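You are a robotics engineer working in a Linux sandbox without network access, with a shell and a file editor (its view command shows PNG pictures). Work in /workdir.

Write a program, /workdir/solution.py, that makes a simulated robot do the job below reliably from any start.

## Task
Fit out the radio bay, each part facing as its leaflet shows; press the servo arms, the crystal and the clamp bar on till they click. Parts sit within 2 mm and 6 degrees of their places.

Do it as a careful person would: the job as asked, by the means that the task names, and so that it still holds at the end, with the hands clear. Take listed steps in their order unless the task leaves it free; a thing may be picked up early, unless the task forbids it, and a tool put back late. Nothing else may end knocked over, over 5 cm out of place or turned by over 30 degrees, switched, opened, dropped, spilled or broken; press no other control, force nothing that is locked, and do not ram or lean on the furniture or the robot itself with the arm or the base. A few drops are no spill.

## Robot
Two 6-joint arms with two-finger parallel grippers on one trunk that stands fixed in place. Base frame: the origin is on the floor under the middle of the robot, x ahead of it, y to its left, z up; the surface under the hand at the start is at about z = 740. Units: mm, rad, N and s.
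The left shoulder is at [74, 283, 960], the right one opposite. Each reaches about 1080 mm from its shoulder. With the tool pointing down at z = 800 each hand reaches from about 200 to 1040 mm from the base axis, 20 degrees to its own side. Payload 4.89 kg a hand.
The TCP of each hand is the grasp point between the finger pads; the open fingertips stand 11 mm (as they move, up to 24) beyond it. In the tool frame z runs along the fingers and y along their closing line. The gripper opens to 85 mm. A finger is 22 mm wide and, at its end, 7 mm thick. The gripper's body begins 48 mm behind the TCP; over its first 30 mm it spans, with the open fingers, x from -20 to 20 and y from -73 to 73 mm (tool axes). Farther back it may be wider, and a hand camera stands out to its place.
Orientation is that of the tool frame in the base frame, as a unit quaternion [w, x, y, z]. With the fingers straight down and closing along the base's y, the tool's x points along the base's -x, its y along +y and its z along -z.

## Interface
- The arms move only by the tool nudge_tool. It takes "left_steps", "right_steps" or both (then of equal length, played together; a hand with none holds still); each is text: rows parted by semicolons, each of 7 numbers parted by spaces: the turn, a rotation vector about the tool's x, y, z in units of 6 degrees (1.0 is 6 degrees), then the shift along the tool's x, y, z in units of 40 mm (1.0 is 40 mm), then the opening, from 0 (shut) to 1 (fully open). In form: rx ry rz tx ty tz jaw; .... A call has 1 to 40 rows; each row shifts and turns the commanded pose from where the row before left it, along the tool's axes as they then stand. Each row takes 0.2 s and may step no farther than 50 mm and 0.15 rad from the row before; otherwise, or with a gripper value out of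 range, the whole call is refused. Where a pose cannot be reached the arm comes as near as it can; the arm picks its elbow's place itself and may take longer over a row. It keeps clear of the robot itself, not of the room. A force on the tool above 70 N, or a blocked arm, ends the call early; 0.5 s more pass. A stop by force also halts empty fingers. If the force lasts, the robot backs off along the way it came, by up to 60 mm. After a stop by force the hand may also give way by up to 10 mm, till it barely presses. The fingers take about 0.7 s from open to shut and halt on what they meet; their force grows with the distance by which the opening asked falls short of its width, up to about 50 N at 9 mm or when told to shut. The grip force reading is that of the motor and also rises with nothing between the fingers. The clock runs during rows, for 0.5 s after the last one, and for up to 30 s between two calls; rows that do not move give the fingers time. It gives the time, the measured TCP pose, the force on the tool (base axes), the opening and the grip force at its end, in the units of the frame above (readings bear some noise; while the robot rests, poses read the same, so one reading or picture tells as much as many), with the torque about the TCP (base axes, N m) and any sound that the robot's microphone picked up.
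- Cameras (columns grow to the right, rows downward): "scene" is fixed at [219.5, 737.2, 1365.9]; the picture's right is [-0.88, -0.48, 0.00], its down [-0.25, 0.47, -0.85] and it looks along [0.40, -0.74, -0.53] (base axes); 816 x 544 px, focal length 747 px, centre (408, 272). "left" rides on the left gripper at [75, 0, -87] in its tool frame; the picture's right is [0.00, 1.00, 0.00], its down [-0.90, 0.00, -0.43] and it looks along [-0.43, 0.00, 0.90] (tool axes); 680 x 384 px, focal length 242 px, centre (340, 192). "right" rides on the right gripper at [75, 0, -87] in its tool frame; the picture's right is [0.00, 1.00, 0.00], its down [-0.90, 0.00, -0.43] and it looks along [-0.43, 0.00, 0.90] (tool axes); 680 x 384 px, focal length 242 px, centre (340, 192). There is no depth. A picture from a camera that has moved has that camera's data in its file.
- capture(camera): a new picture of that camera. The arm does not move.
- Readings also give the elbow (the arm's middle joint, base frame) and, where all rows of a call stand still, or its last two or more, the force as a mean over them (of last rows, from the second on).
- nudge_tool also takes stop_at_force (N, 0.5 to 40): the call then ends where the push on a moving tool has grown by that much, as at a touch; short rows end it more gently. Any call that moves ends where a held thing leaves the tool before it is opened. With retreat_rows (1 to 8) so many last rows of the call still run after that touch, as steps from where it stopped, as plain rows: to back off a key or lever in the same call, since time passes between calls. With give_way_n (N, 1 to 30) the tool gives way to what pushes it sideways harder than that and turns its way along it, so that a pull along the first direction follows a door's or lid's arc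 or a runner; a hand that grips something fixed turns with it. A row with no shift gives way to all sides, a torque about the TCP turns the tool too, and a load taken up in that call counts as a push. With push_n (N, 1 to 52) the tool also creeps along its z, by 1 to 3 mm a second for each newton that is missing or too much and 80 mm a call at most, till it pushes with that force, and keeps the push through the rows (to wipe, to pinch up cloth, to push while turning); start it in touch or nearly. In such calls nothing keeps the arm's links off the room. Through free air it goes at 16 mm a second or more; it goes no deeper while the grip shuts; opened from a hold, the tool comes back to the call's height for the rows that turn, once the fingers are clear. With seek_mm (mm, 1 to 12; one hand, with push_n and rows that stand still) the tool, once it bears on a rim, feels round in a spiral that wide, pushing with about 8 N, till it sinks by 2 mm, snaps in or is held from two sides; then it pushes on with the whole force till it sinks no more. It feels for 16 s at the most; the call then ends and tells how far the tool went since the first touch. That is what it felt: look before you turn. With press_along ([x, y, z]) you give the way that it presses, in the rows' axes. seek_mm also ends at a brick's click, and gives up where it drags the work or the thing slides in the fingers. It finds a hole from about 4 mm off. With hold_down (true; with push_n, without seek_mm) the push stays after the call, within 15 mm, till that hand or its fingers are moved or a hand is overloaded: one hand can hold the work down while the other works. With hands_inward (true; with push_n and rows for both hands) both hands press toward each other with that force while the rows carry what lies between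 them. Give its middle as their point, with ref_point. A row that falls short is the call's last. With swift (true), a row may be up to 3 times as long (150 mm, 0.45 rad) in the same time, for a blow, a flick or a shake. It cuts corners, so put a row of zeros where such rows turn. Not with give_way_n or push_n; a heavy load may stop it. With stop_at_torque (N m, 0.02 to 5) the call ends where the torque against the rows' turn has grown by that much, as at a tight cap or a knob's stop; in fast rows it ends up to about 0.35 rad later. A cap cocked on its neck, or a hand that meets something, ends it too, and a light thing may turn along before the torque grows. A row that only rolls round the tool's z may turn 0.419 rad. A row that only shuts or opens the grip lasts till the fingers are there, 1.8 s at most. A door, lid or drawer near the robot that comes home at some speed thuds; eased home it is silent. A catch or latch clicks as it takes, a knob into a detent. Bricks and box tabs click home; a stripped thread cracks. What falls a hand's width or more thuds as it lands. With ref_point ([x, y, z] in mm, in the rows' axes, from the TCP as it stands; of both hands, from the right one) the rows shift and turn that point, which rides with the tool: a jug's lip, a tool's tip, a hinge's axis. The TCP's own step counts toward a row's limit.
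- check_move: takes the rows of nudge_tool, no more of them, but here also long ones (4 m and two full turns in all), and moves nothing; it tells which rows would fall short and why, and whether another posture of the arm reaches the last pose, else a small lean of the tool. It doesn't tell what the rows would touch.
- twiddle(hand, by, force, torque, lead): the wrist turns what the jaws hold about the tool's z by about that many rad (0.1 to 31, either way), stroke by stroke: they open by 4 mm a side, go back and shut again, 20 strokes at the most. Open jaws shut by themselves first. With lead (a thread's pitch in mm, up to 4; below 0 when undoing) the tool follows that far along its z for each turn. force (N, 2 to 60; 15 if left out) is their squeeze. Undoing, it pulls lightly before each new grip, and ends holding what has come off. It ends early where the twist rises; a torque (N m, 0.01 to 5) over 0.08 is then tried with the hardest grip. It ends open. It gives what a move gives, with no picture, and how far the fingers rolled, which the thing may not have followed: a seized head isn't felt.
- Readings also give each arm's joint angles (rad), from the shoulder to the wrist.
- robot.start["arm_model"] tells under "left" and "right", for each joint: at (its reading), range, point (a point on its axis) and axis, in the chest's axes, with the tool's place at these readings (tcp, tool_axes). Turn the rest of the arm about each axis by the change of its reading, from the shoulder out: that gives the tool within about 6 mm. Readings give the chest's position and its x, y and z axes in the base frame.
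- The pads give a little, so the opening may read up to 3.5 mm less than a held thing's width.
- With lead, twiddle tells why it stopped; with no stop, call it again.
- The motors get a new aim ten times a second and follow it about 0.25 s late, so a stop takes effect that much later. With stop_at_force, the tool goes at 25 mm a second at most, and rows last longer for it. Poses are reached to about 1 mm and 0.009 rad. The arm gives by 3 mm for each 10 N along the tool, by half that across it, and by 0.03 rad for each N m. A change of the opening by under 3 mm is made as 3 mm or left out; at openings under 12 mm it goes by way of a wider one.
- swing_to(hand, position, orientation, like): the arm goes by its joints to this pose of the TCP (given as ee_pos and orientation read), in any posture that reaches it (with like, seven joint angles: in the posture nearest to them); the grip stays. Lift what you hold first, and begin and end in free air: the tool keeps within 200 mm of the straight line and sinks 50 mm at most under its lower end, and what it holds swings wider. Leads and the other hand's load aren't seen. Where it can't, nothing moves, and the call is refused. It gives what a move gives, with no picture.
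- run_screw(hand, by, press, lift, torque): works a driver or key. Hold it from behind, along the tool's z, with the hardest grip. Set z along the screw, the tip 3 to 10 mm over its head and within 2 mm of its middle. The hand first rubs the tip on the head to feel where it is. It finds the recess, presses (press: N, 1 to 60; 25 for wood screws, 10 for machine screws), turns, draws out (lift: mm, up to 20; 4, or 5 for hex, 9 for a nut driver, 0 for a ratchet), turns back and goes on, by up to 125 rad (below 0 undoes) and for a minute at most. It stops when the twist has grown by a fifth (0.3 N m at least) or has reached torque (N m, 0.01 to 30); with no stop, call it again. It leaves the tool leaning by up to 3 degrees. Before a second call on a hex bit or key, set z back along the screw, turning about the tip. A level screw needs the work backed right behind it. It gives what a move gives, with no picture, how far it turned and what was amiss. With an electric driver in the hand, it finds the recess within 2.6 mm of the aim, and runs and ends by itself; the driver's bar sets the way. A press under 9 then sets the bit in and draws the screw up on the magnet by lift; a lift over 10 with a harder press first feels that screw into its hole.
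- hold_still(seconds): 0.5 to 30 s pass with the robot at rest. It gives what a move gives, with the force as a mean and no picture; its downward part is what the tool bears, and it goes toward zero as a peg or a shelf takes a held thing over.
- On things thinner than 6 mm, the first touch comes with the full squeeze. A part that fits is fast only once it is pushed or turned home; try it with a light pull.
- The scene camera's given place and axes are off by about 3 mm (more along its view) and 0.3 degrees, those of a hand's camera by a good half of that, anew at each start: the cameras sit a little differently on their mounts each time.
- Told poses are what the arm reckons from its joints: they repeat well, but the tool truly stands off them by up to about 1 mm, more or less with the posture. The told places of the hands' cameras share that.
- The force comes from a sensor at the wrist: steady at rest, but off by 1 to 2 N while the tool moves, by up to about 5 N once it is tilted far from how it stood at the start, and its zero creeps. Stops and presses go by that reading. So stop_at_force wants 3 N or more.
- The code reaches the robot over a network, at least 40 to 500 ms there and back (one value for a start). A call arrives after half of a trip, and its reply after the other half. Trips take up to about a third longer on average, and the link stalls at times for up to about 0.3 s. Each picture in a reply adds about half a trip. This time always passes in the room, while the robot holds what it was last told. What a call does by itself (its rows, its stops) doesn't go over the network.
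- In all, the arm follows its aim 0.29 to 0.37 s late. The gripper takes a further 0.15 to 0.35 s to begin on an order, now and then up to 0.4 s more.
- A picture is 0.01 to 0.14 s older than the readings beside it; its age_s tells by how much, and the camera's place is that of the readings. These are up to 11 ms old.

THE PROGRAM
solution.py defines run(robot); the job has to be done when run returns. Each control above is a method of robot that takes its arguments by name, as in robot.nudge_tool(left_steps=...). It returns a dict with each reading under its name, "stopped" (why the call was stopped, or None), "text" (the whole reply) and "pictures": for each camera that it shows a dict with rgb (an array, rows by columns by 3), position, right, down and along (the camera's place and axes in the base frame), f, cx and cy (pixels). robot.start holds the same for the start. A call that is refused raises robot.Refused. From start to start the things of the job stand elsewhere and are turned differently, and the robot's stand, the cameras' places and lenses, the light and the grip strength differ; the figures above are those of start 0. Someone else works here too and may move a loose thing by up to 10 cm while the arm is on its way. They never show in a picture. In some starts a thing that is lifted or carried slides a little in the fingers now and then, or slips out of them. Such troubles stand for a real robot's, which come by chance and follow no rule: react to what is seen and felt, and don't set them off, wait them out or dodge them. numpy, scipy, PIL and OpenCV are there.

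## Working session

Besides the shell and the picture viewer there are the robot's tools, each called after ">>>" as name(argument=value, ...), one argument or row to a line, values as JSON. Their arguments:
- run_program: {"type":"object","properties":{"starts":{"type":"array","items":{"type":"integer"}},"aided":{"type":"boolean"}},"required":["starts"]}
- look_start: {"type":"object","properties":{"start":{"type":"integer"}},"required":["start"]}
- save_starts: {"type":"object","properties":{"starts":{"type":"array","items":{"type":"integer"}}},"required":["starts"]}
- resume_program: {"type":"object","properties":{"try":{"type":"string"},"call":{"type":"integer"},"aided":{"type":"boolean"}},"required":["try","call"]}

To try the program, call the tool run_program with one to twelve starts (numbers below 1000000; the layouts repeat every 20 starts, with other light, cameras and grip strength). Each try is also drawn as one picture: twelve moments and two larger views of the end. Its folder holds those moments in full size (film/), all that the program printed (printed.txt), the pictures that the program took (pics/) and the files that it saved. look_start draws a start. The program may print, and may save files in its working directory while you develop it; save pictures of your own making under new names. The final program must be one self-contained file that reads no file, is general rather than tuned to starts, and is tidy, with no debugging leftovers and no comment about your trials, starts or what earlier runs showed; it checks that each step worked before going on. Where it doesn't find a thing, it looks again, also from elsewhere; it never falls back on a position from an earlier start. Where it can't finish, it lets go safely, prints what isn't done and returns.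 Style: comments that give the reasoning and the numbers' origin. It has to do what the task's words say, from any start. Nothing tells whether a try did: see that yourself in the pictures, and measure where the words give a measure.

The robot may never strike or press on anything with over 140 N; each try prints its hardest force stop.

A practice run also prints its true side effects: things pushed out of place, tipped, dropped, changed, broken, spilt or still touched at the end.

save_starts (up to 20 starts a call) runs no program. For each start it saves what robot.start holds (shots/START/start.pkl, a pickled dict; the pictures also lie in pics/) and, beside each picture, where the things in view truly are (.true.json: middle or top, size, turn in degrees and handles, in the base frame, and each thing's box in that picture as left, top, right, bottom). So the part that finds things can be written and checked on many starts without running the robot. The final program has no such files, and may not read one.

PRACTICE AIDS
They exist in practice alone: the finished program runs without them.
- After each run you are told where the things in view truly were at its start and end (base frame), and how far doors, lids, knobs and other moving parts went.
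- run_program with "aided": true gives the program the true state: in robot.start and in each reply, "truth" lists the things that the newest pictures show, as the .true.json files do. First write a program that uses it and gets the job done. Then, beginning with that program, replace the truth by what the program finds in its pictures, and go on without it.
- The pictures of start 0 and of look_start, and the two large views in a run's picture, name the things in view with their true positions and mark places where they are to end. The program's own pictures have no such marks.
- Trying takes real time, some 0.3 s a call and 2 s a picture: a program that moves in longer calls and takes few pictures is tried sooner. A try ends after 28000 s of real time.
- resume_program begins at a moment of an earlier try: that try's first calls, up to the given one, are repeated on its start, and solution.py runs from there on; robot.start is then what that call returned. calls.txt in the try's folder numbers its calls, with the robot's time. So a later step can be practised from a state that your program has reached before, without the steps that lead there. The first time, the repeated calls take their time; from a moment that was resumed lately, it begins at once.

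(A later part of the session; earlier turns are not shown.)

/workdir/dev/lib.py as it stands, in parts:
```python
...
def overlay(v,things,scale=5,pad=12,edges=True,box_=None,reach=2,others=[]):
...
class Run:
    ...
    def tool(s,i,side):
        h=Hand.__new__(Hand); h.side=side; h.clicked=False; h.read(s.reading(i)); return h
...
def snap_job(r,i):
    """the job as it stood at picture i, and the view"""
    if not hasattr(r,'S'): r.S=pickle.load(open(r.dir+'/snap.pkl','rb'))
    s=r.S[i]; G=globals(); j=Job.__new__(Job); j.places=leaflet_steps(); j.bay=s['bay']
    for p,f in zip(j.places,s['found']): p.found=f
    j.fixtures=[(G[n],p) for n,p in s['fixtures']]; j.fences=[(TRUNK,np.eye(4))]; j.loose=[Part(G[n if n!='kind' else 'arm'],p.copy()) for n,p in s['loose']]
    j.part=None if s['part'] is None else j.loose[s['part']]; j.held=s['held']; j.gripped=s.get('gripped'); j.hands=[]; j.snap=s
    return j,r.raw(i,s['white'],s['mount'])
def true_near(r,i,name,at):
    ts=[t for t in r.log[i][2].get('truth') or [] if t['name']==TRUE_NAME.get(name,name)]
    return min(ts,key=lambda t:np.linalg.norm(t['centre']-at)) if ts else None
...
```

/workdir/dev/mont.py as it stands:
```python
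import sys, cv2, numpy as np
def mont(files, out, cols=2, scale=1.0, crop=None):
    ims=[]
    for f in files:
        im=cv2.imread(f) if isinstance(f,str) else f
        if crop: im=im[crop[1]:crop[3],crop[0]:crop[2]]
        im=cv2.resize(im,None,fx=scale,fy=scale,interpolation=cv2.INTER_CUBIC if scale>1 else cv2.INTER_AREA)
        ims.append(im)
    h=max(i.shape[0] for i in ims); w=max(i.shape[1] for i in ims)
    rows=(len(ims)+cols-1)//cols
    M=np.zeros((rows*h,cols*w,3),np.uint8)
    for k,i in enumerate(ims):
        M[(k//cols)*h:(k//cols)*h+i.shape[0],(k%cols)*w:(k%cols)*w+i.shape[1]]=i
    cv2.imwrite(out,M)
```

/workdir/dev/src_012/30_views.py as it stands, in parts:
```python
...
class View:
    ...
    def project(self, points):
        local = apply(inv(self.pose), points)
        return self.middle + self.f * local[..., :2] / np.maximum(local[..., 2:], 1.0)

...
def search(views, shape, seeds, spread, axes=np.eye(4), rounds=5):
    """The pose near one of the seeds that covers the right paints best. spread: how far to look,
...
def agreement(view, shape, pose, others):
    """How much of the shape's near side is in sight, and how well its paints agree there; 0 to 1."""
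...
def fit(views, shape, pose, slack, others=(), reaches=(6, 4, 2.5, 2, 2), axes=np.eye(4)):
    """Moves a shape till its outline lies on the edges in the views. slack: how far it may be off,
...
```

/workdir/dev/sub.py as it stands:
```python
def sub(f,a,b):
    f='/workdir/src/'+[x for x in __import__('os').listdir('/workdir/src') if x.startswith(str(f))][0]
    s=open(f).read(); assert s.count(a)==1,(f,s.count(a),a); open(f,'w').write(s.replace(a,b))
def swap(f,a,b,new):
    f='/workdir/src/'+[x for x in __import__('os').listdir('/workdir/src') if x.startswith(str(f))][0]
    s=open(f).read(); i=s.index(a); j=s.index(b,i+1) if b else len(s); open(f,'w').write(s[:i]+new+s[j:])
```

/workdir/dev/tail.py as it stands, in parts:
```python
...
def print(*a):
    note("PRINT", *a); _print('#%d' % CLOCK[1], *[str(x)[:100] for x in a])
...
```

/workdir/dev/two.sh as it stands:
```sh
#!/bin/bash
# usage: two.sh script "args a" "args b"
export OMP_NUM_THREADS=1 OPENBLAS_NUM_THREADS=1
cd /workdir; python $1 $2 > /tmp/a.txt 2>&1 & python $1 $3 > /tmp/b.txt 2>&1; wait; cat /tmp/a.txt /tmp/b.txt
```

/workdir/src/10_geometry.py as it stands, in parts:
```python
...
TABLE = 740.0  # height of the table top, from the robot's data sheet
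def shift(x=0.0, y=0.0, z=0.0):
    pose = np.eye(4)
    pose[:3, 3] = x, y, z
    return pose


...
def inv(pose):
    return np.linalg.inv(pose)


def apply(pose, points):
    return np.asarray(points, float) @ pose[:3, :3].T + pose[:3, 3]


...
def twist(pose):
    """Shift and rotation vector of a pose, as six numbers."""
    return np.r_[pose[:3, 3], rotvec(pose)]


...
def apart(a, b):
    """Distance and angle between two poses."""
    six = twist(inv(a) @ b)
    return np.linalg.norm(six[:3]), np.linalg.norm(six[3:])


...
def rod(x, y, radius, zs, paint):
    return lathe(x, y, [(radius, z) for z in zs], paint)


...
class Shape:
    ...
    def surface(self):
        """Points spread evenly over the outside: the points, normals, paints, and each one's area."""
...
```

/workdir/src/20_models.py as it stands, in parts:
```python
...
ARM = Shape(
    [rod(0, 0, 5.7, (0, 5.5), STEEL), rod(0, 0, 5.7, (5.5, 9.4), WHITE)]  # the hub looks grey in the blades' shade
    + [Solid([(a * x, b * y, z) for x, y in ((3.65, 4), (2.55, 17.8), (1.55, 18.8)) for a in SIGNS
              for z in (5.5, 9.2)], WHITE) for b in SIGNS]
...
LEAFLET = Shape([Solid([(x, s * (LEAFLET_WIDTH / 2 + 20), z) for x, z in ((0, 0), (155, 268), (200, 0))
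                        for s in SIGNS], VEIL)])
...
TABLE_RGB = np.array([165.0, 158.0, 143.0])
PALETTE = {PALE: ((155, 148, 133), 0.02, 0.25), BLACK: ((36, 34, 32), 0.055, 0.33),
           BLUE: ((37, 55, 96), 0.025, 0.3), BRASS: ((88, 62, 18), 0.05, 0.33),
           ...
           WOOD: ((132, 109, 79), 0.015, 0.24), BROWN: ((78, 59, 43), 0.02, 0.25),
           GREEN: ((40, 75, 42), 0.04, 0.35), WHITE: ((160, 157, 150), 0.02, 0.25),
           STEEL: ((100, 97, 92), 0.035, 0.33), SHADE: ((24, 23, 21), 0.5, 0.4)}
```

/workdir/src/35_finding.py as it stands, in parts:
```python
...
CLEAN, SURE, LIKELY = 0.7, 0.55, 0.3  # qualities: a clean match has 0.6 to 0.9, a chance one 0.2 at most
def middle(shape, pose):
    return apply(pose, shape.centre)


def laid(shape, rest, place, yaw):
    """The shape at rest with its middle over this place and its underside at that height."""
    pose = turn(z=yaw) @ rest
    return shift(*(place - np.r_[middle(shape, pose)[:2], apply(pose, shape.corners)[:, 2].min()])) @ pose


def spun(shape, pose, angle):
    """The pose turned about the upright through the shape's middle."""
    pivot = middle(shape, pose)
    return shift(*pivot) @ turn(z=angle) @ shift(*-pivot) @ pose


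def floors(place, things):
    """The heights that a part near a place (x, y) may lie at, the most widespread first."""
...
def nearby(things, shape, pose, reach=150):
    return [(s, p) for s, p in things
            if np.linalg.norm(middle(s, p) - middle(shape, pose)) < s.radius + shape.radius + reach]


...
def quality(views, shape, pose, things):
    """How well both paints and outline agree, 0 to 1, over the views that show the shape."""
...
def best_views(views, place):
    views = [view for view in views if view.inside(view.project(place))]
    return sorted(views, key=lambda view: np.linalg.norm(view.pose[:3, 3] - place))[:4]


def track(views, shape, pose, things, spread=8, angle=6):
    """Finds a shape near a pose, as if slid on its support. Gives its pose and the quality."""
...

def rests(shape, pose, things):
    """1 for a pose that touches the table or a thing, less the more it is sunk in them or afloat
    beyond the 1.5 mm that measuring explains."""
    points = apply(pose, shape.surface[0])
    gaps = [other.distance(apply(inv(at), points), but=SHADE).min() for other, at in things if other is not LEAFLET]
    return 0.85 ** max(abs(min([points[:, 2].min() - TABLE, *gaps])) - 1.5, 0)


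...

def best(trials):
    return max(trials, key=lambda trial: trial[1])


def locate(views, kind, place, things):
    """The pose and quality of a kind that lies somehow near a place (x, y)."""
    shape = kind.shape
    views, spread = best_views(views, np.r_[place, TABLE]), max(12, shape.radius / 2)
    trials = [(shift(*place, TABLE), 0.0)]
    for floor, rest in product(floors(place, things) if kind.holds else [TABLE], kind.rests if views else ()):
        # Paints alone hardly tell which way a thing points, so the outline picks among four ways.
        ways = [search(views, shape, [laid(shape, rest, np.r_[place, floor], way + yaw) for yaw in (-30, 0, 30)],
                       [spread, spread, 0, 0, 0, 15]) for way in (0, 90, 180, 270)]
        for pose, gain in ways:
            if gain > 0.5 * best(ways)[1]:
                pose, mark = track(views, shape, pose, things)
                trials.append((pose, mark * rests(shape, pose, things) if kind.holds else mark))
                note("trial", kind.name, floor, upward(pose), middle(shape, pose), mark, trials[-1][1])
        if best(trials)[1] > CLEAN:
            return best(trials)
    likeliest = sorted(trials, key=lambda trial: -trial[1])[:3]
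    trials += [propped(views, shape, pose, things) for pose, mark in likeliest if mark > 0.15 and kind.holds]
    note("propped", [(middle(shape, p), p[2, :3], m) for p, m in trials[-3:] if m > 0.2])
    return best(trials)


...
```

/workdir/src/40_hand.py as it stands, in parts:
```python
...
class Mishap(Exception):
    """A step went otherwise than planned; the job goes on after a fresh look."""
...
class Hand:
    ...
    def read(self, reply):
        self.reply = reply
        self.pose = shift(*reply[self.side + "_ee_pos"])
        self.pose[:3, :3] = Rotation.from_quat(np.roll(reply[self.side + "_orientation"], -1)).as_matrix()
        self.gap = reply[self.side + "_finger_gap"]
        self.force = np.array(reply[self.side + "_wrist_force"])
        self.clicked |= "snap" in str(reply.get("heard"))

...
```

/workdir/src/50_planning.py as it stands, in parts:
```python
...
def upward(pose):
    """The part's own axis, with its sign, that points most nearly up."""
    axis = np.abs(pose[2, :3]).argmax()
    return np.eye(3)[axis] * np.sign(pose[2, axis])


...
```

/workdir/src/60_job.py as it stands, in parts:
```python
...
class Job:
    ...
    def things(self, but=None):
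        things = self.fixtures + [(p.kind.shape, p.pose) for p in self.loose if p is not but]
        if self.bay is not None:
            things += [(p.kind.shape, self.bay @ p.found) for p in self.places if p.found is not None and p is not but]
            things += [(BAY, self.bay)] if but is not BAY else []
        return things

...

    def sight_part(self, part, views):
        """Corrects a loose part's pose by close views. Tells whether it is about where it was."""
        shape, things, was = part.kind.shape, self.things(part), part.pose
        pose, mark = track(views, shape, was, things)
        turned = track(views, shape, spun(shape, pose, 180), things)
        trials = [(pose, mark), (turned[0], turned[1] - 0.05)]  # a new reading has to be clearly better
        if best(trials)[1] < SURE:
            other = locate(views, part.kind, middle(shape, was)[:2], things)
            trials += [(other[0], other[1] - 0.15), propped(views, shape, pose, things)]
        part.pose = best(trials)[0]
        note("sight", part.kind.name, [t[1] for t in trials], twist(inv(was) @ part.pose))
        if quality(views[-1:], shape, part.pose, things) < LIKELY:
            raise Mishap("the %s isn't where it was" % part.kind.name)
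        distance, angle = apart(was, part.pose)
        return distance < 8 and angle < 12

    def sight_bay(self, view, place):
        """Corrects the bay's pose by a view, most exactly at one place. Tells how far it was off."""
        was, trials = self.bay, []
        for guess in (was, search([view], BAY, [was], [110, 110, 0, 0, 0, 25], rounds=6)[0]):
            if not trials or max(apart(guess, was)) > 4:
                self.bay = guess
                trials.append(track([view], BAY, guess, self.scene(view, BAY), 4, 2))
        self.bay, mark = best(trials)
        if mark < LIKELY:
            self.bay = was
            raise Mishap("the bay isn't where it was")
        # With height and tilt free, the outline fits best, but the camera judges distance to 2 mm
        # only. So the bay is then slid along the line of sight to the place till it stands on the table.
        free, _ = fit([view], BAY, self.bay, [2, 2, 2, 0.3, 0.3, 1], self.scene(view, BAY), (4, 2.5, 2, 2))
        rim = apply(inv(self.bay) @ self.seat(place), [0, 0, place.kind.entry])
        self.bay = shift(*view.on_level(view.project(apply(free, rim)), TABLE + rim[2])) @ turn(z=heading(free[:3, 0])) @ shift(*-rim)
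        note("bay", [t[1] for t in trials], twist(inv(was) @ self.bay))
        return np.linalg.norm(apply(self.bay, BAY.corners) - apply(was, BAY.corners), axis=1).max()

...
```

View /workdir/dev/m1.png

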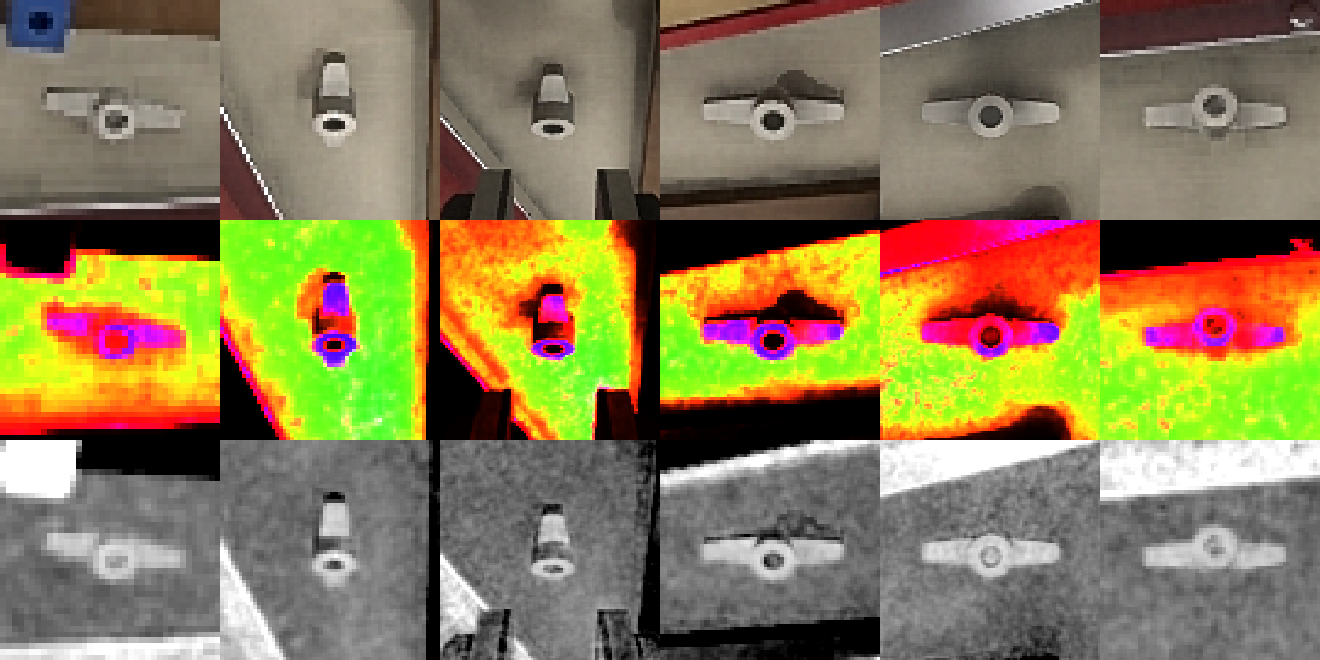

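```bash
cd /workdir && cat > dev/t24.py <<'E'
# locate on the close views of dropped parts, against the truth
exec(open('/workdir/dev/lib.py').read())
def pairs(r):
    snap_job(r,[k for k,l in enumerate(r.log) if l[0]=='capture'][1]); ids=sorted(r.S); out=[]
    for n,i in enumerate(ids):
        if r.S[i]['by']=='take' and r.S[i]['part'] is None:
            close=r.log[i-1][1].get('stop_at_force')==8
            out.append([ids[n-1],i] if close else [i])
    return out
def target(r,ids):
    j,v=snap_job(r,ids[-1]); m=j.snap['move']
    part=min(j.loose,key=lambda p:np.linalg.norm(apply(inv(p.pose@m['grasp']),v.tool[:3,3])[:2])); 
    return j,part,true_near(r,ids[-1],part.kind.name,middle(part.kind.shape,part.pose))
def usual(t): return t['tilt']<3 and (t['name'] not in('servo arm','clamp bar') or t['centre'][2]>761)
if sys.argv[0].endswith('t24.py'):
  for a in sys.argv[1:]:
    tag,_,sel=a.partition(':'); r=Run(tag)
    for ids in pairs(r):
        j,part,t=target(r,ids)
        if t is None or usual(t) or sel not in part.kind.name: continue
        V=[snap_job(r,i)[1] for i in ids]; T=[]
        def note(*x):
            if x[0]=='trial': T.append(x)
        t0=time.time()
        try: j.sight_part(part,V); bad=''
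        except Mishap: bad='LOST'
        e=middle(part.kind.shape,part.pose)-t['centre']; tilt=np.degrees(np.arccos(np.clip(part.pose[2,2],-1,1)))
        by={}
        for x in T: k=(round(x[2]),tuple(np.round(x[3]).astype(int).tolist())); by[k]=max(by.get(k,0),round(float(x[-1]),2))
        print(tag,ids,part.kind.name,'e',e.round(1),'tilt %.0f/%.0f'%(tilt,t['tilt']),'q%.2f'%quality(V,part.kind.shape,part.pose,j.things(part)),bad,'WRONG' if np.linalg.norm(e)>2.2 or abs(tilt-t['tilt'])>12 else '',list(by.values()),'%.0fs'%(time.time()-t0),flush=True)
E
cat > /tmp/e.py <<'E'
exec(open('/workdir/dev/sub.py').read())
sub(20,'''    [rod(0, 0, 5.7, (0, 5.5), STEEL), rod(0, 0, 5.7, (5.5, 9.4), WHITE)]  # the hub looks grey in the blades' shade
''','''    [rod(0, 0, 5.7, (0.3, 5.5), STEEL)]  # the hub's side looks grey
    + [rod(0, 0, 5.7, zs, WHITE) for zs in ((0.05, 0.3), (5.5, 9.4))] + [rod(0, 0, 3, (0, 0.05), SHADE)]
''')
sub(20,"PALE: ((155, 148, 133), 0.02, 0.25)","PALE: ((140, 134, 120), 0.02, 0.4)")
sub(20,"WHITE: ((160, 157, 150), 0.02, 0.25)","WHITE: ((145, 142, 136), 0.02, 0.35)")
E
python dev/t24.py start221:arm > /tmp/old.txt; python /tmp/e.py;  python dev/t24.py start221:arm > /tmp/new.txt; cat /tmp/old.txt; echo; cat /tmp/new.txt
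```

```text
start221 [277] servo arm e [-0.9 -0.2  3.1] tilt 25/0 q0.58  WRONG [] 0s
start221 [277, 279] servo arm e [-1.5 -0.4  3.1] tilt 25/0 q0.61  WRONG [] 1s
start221 [323] servo arm e [-0.2 -0.2 -0.7] tilt 0/0 q0.80   [] 0s
start221 [323, 325] servo arm e [-0.2 -0.1 -0.7] tilt 0/0 q0.80   [] 1s
start221 [350] servo arm e [-0.3 -0.6 -0.3] tilt 180/180 q0.40   [0.32, 0.39, 0.26] 1s
start221 [350, 352] servo arm e [-0.   0.  -0.3] tilt 180/180 q0.34 LOST  [0.24, 0.35, 0.22] 4s
start221 [369] servo arm e [ 1.6 -0.3  1.6] tilt 148/180 q0.51  WRONG [0.23, 0.41, 0.42] 2s
start221 [371] servo arm e [ 1.4 -0.7  1.6] tilt 148/180 q0.59  WRONG [] 0s
start221 [371, 373] servo arm e [-4.5 29.2  1.6] tilt 148/180 q0.32 LOST WRONG [0.07, 0.07] 2s
start221 [414] servo arm e [1.  0.1 0.9] tilt 151/180 q0.54  WRONG [0.23, 0.31, 0.36] 1s
start221 [416] servo arm e [0.8 0.  0.9] tilt 151/180 q0.63  WRONG [] 0s
start221 [416, 418] servo arm e [0.7 0.1 0.9] tilt 151/180 q0.52  WRONG [0.38, 0.57, 0.37] 4s
start221 [462] servo arm e [ 1.9 -1.   0.9] tilt 133/180 q0.68  WRONG [] 0s
start221 [462, 464] servo arm e [ 1.9 -0.7  0.9] tilt 133/180 q0.51  WRONG [0.47, 0.37] 3s
start221 [508] servo arm e [ 1.6 -0.3  1.2] tilt 132/180 q0.59  WRONG [0.33, 0.61, 0.48] 1s
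start221 [510] servo arm e [ 1.6 -0.4  1.2] tilt 132/180 q0.58  WRONG [] 0s
start221 [510, 512] servo arm e [ 1.7 -0.3  1.2] tilt 132/180 q0.49  WRONG [0.47, 0.38] 3s

start221 [277] servo arm e [-0.9 -0.2  3.1] tilt 25/0 q0.61  WRONG [] 0s
start221 [277, 279] servo arm e [-1.5 -0.4  3.1] tilt 25/0 q0.65  WRONG [] 1s
start221 [323] servo arm e [-0.2 -0.2 -0.7] tilt 0/0 q0.82   [] 0s
start221 [323, 325] servo arm e [-0.2 -0.1 -0.7] tilt 0/0 q0.83   [] 1s
start221 [350] servo arm e [-0.2 -0.5 -0.3] tilt 180/180 q0.62   [] 0s
start221 [350, 352] servo arm e [ 0.1  0.5 -0.3] tilt 180/180 q0.53   [0.27, 0.54, 0.27] 3s
start221 [369] servo arm e [-0.  -0.2 -0.3] tilt 180/180 q0.49   [0.26, 0.49, 0.42] 1s
start221 [371] servo arm e [-0.  -0.5 -0.3] tilt 180/180 q0.83   [0.57, 0.83] 1s
start221 [371, 373] servo arm e [ 0.5 39.6 12.1] tilt 81/180 q0.30 LOST WRONG [0.08] 2s
start221 [414] servo arm e [1.1 0.1 0.9] tilt 151/180 q0.54  WRONG [0.28, 0.45, 0.3] 2s
start221 [416] servo arm e [-0.4  0.2 -0.3] tilt 180/180 q0.83   [0.58, 0.83] 1s
start221 [416, 418] servo arm e [-0.4  0.3 -0.1] tilt 177/180 q0.79   [0.45, 0.77] 2s
start221 [462] servo arm e [ 1.8 -1.1  0.9] tilt 133/180 q0.59  WRONG [] 0s
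start221 [462, 464] servo arm e [ 1.9 -0.8  0.9] tilt 133/180 q0.48  WRONG [0.27, 0.53, 0.5] 3s
start221 [508] servo arm e [ 1.6 -0.1  1.2] tilt 132/180 q0.53  WRONG [0.35, 0.62, 0.5] 1s
start221 [510] servo arm e [ 1.6 -0.4  1.2] tilt 132/180 q0.55  WRONG [] 0s
start221 [510, 512] servo arm e [ 1.7 -0.4  1.2] tilt 132/180 q0.47  WRONG [0.33, 0.58, 0.51] 3s
```

```bash
cd /workdir && cat > /tmp/e.py <<'E'
exec(open('/workdir/dev/sub.py').read())
swap(35,'def rests(','def best(', '''def weighed(kind, trial, things):
    """A trial (pose, quality) marked down by how unlikely it is that a part lies so: in an unusual
    way, aslant with nothing to lean on, or sunk or afloat by more than the 1.5 mm of measuring."""
    pose, mark = trial
    points = apply(pose, kind.shape.surface[0])
    gap = min([np.inf] + [shape.distance(apply(inv(at), points), but=SHADE).min() for shape, at in things if shape is not LEAFLET])
    if pose[2, :3] @ kind.rests[0][2, :3] < 0.99:
        mark *= 0.92 if np.abs(pose[2, :3]).max() > 0.99 else 0.78 if gap < 2 else 0.6
    return pose, mark * 0.85 ** max(abs(min(gap, points[:, 2].min() - TABLE)) - 1.5, 0) if kind.holds else mark


def propped(views, kind, pose, things):
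    """Like track, for a part that may lean on something; that takes two views."""
    shape = kind.shape
    views, things = best_views(views, middle(shape, pose)), nearby(things, shape, pose)
    if len(views) < 2:
        return pose, 0.0
    seeds = [shift(z=z) @ pose for z in (0, -6, 6, 12)]
    pose, _ = search(views, shape, [search(views, shape, seeds, [8, 8, 6, 35, 35, 20])[0]], [3, 3, 3, 12, 12, 8])
    pose, _ = fit(views, shape, pose, [3, 3, 3, 8, 8, 6], things, reaches=(4, 2.5, 2, 2))
    return weighed(kind, (pose, 0.92 * quality(views, shape, pose, things)), things)  # freedom flatters a match


''')
sub(35,'''                pose, mark = track(views, shape, pose, things)
                trials.append((pose, mark * rests(shape, pose, things) if kind.holds else mark))
                note("trial", kind.name, floor, upward(pose), middle(shape, pose), mark, trials[-1][1])
''','''                trials.append(weighed(kind, track(views, shape, pose, things), things))
                note("trial", kind.name, floor, upward(pose), middle(shape, trials[-1][0]), trials[-1][1], trials[-1][1])
''')
sub(35,"propped(views, shape, pose, things) for","propped(views, kind, pose, things) for")
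swap(60,'    def sight_part(','    def sight_bay(','''    def sight_part(self, part, views):
        """Corrects a loose part's pose by close views. Tells whether it is about where it was."""
        kind, shape, things, was = part.kind, part.kind.shape, self.things(part), part.pose
        pose, mark = weighed(kind, track(views, shape, was, things), things)
        trials = [(pose, mark + 0.06), weighed(kind, track(views, shape, spun(shape, pose, 180), things), things)]
        if mark < CLEAN:  # another reading has to be clearly better, hence the 0.06
            trials += [locate(views, kind, middle(shape, was)[:2], things), propped(views, kind, pose, things)]
        part.pose = best(trials)[0]
        note("sight", part.kind.name, [t[1] for t in trials], twist(inv(was) @ part.pose))
        if quality(views[-1:], shape, part.pose, things) < LIKELY:
            raise Mishap("the %s isn't where it was" % kind.name)
        distance, angle = apart(was, part.pose)
        return distance < 8 and angle < 12

''')
E
python /tmp/e.py; dev/two.sh dev/t24.py "start221:arm start215:servo start209:crystal start212:crystal" "start207:crystal start214:crystal start216:crystal start217:crystal start218:crystal start219:crystal start220:servo" | cut -c1-150
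```

```text
start221 [277] servo arm e [ 0.3  0.4 -0.7] tilt 0/0 q0.56   [0.56, 0.34, 0.5] 1s
start221 [277, 279] servo arm e [-1.5 -0.4  3.1] tilt 25/0 q0.65  WRONG [0.52, 0.38, 0.47] 3s
start221 [323] servo arm e [-0.2 -0.2 -0.7] tilt 0/0 q0.82   [] 0s
start221 [323, 325] servo arm e [-0.2 -0.1 -0.7] tilt 0/0 q0.83   [] 1s
start221 [350] servo arm e [-0.2 -0.5 -0.3] tilt 180/180 q0.62   [0.34, 0.59, 0.3] 1s
start221 [350, 352] servo arm e [ 0.1  0.5 -0.3] tilt 180/180 q0.53   [0.27, 0.5, 0.25] 3s
start221 [369] servo arm e [-0.  -0.2 -0.3] tilt 180/180 q0.49   [0.26, 0.45, 0.38] 1s
start221 [371] servo arm e [-0.  -0.5 -0.3] tilt 180/180 q0.83   [0.57, 0.77] 1s
start221 [371, 373] servo arm e [-4.6 29.2  1.6] tilt 148/180 q0.24 LOST WRONG [0.08] 2s
start221 [414] servo arm e [ 0.   0.1 -0.3] tilt 180/180 q0.45   [0.28, 0.41, 0.28] 2s
start221 [416] servo arm e [-0.4  0.2 -0.3] tilt 180/180 q0.83   [0.58, 0.76] 1s
start221 [416, 418] servo arm e [-0.4  0.3 -0.3] tilt 180/180 q0.77   [0.45, 0.71] 2s
start221 [462] servo arm e [ 1.6 -1.2  0.7] tilt 90/180 q0.62  WRONG [0.39, 0.56, 0.57] 1s
start221 [462, 464] servo arm e [ 0.2 -0.4 -0.3] tilt 180/180 q0.53   [0.27, 0.49, 0.46] 3s
start221 [508] servo arm e [ 0.   0.1 -0.3] tilt 180/180 q0.62   [0.35, 0.57, 0.46] 1s
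start221 [510] servo arm e [ 1.8 -0.4  0.7] tilt 90/180 q0.60  WRONG [0.37, 0.52, 0.55] 1s
start221 [510, 512] servo arm e [ 0.2 -0.1 -0.3] tilt 180/180 q0.58   [0.33, 0.53, 0.46] 4s
start215 [113] servo e [-0.   0.3  0.1] tilt 90/90 q0.32   [0.16, 0.14] 2s
start215 [113, 115] servo e [0.2 0.4 0.1] tilt 90/90 q0.41   [0.1, 0.18, 0.16, 0.05, 0.13] 5s
Traceback (most recent call last):
  File "/workdir/dev/t24.py", line 19, in <module>
    j,part,t=target(r,ids)
             ~~~~~~^^^^^^^
  File "/workdir/dev/t24.py", line 12, in target
    part=min(j.loose,key=lambda p:np.linalg.norm(apply(inv(p.pose@m['grasp']),v.tool[:3,3])[:2]));
  File "/workdir/dev/t24.py", line 12, in <lambda>
    part=min(j.loose,key=lambda p:np.linalg.norm(apply(inv(p.pose@m['grasp']),v.tool[:3,3])[:2]));
                                                                  ~^^^^^^^^^
TypeError: 'NoneType' object is not subscriptable
start207 [181] crystal e [ 0.1 -0.7  0.6] tilt 90/90 q0.78   [] 0s
start207 [181, 183] crystal e [ 0.2 -0.6  0.6] tilt 90/90 q0.75   [] 1s
start207 [193] crystal e [ 1.  -0.5  0.5] tilt 90/90 q0.75   [] 0s
start207 [193, 195] crystal e [ 0.9 -0.1  0.5] tilt 90/90 q0.78   [] 1s
start207 [230] crystal e [ 0.2 -1.4  0.5] tilt 90/90 q0.74   [] 0s
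start207 [230, 232] crystal e [ 0.3 -1.1  0.5] tilt 90/90 q0.77   [] 1s
start214 [241] crystal e [ 1.6 -0.5  0.6] tilt 90/90 q0.79   [] 0s
start214 [241, 243] crystal e [ 2.3 -0.   0.6] tilt 90/90 q0.83  WRONG [] 1s
start216 [173] crystal e [-0.1  0.4  0.6] tilt 90/90 q0.77   [] 0s
start216 [173, 175] crystal e [-0.   0.   0.6] tilt 90/90 q0.76   [] 1s
start217 [174] crystal e [-0.2  0.6  0.5] tilt 90/90 q0.76   [] 0s
start217 [174, 176] crystal e [-0.2  0.3  0.5] tilt 90/90 q0.77   [] 1s
start217 [187] crystal e [-0.1  1.1  0.5] tilt 90/90 q0.59   [0.43, 0.23, 0.3, 0.36] 2s
start217 [187, 189] crystal e [0.1 0.9 0.5] tilt 90/90 q0.61   [0.44, 0.11, 0.25, 0.35] 5s
start218 [199] crystal e [-1.5 -0.3  0.5] tilt 90/90 q0.77   [] 0s
start218 [199, 201] crystal e [-0.9 -0.1  0.5] tilt 90/90 q0.84   [] 1s
start219 [175] crystal e [-0.1  1.3  0.6] tilt 90/90 q0.69   [0.66, 0.64, 0.41, 0.29] 2s
start219 [175, 177] crystal e [0.1 0.9 0.6] tilt 90/90 q0.70   [] 1s
start220 [89] servo e [0.7 1.4 0.1] tilt 90/90 q0.71   [0.17, 0.66, 0.28, 0.09, 0.3, 0.23] 3s
start220 [89, 91] servo e [0.8 1.2 0.1] tilt 90/90 q0.73   [0.1, 0.68, 0.25, 0.04, 0.26, 0.19] 6s
```

```bash
cd /workdir && cat > dev/t25.py <<'E'
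# overlays of the flat reading nearest the truth: python dev/t25.py tag i name ...
import sys; args=sys.argv[1:]; sys.argv=['x']
exec(open('/workdir/dev/t24.py').read()); ims=[]
for a in args:
    tag,i=a.split(':'); i=int(i); r=Run(tag); j,part,t=target(r,[i]); v=snap_job(r,i)[1]; sh=part.kind.shape; th=j.things(part); T=[]
    for rest in part.kind.rests:
        if abs(np.degrees(np.arccos(rest[2,2]))-t['tilt'])<20:
            for yaw in range(0,360,20):
                p=laid(sh,rest,np.r_[t['centre'][:2],floors(t['centre'][:2],th)[0]],yaw); T.append(track([v],sh,p,th,1,10))
    p,q=best(T); print(a,t['centre'],middle(sh,p),'%.2f'%q,agreement(v,sh,p,th))
    px=v.project(middle(sh,p)); R=int(sh.radius*v.f/np.linalg.norm(v.pose[:3,3]-middle(sh,p))*1.2+3)
    im=overlay(v,[(sh,p)],scale=max(2,170//R),box_=(px[0]-R,px[1]-R,px[0]+R,px[1]+R),others=th); ims.append(cv2.resize(im,(340,340)))
mont(ims,'dev/m1.png',4)
E
python dev/t25.py start221:277 start221:279 start221:414 start221:462 start221:510 start215:113 start215:115 start220:91
```

```text
start221:277 [544.0, -33.0, 753.0] [544.33 -32.63 752.35] 0.56 (np.float64(0.9766027957727421), np.float64(0.7657796373690945))
start221:279 [544.0, -33.0, 753.0] [544.05 -33.23 752.35] 0.51 (np.float64(0.9566773649695213), np.float64(0.7614983199835038))
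start221:414 [587.0, -153.0, 745.0] [ 587.24 -152.89  744.7 ] 0.47 (np.float64(0.9971711991832782), np.float64(0.6953223969855497))
start221:462 [590.0, -153.0, 745.0] [ 590.14 -153.74  744.7 ] 0.61 (np.float64(0.9986219047903987), np.float64(0.7684827983416772))
start221:510 [592.0, -160.0, 745.0] [ 592.2  -160.16  744.7 ] 0.58 (np.float64(0.9899907678405026), np.float64(0.7123942509875463))
start215:113 [424.0, 276.0, 750.0] [423.95 276.29 750.1 ] 0.33 (np.float64(0.9625499654736848), np.float64(0.42768660209021486))
start215:115 [424.0, 276.0, 750.0] [424.28 276.47 750.1 ] 0.46 (np.float64(0.9793258995978384), np.float64(0.5527131554938253))
start220:91 [781.0, 244.0, 750.0] [781.7  245.02 750.1 ] 0.73 (np.float64(0.9268272307221834), np.float64(0.8477781566387728))
```

View /workdir/dev/m1.png

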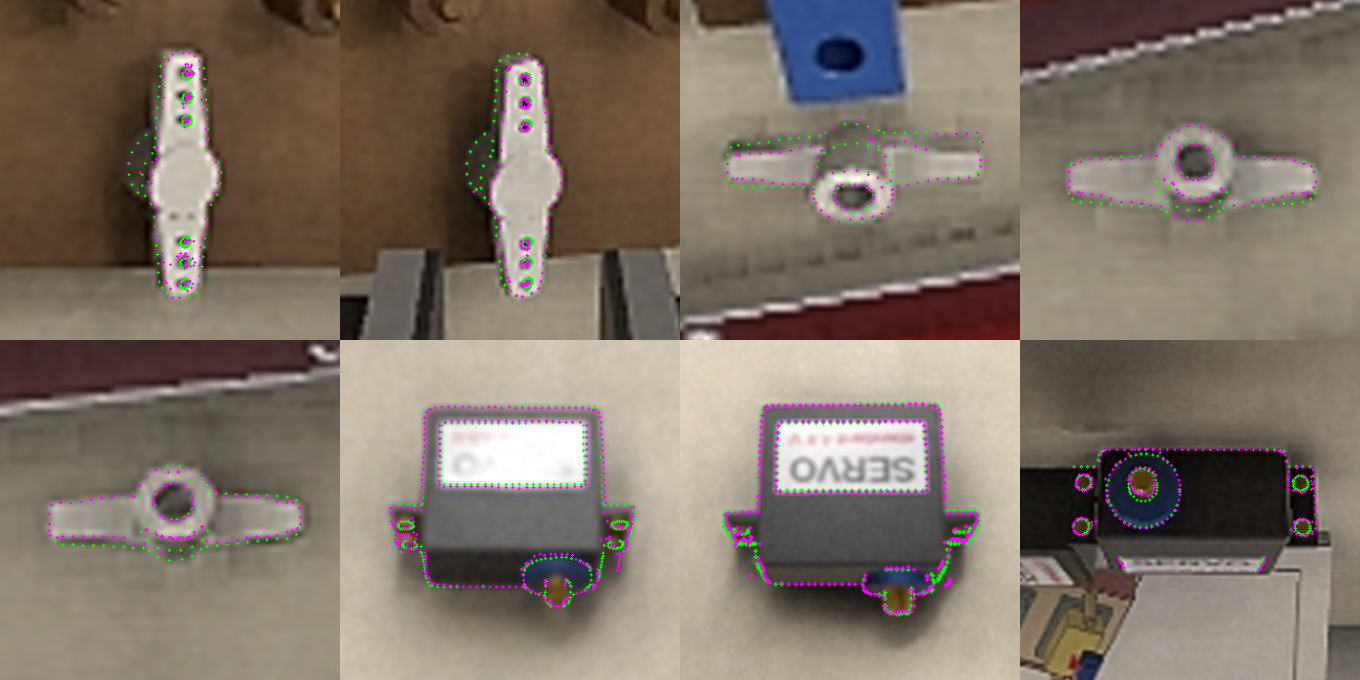

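```bash
cd /workdir && cat dev/t16.py | head -30; python dev/t16.py > /tmp/t16_old.txt 2>&1; tail -22 /tmp/t16_old.txt | cut -c1-200
```

```text
exec(open('/workdir/dev/lib.py').read())
C=pickle.load(open('dev/held.pkl','rb')); G=globals(); K={k.name:k for k in (servo,receiver,pack,crystal,arm,bar)}
def in_fingers(view,kind,held,things,lifted):
    view,shape=view.shaded(),kind.shape
    slack=[0.3,0.4,2.5,0.3,1.0,0.4] if lifted else [1.0,0.4,0.2,0.3,0.7,0.4]
    starts=[np.eye(4)]
    if lifted: starts+=[shift(z=3)]
    if kind is arm: slack[5]=4; starts+=[turn(z=a) for a in (-9,9)]
    tr=[]
    for s in starts:
        c=middle(shape,held)
        p,sh=fit([view],shape,view.tool@shift(*c)@s@shift(*-c)@held,slack,things,(4,2.5,2,2),view.tool)
        tr.append((inv(view.tool)@p,quality([view],shape,p,things)))
    return tr
if __name__=='__main__':
  for name in sys.argv[1:]:
    kind=K[name]; E0=[];E1=[]; Q=[]
    for c in C:
        if c['kind']!=name: continue
        out='%s %d'%(c['tag'][5:],c['looks'][0]['i']); base=c['held']
        if abs(base[2,2])<.95 and c['final']: continue
        for n,l in enumerate(c['looks'][:3]):
            v=View(*l['args']); things=[(G[a],b) for a,b in l['things']]
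            if c['final'] and abs(v.tool[2,2])<.95: break
            tr=in_fingers(v,kind,base,things,n>0); p,q=best([(p,q-0.03*(k>0)) for k,(p,q) in enumerate(tr)])
            d=np.r_[middle(kind.shape,p)-middle(kind.shape,base),rotvec(p@inv(base))]
            e=middle(kind.shape,p)-apply(inv(v.tool),l['t']['centre']) if l['t'] else np.zeros(3)
            ey=(heading((v.tool@p)[:3,0])-l['t']['yaw']+90)%180-90 if l['t'] and c['final'] else 0
            (E1 if n else E0).append(np.r_[e,ey,d]); Q.append(q)
            out+=' | q%.2f x%.1f z%.1f p%.1f y%.1f e(%.1f %.1f %.0f)'%(q,d[0],d[2],d[4],d[5],e[0],e[2],ey)
```

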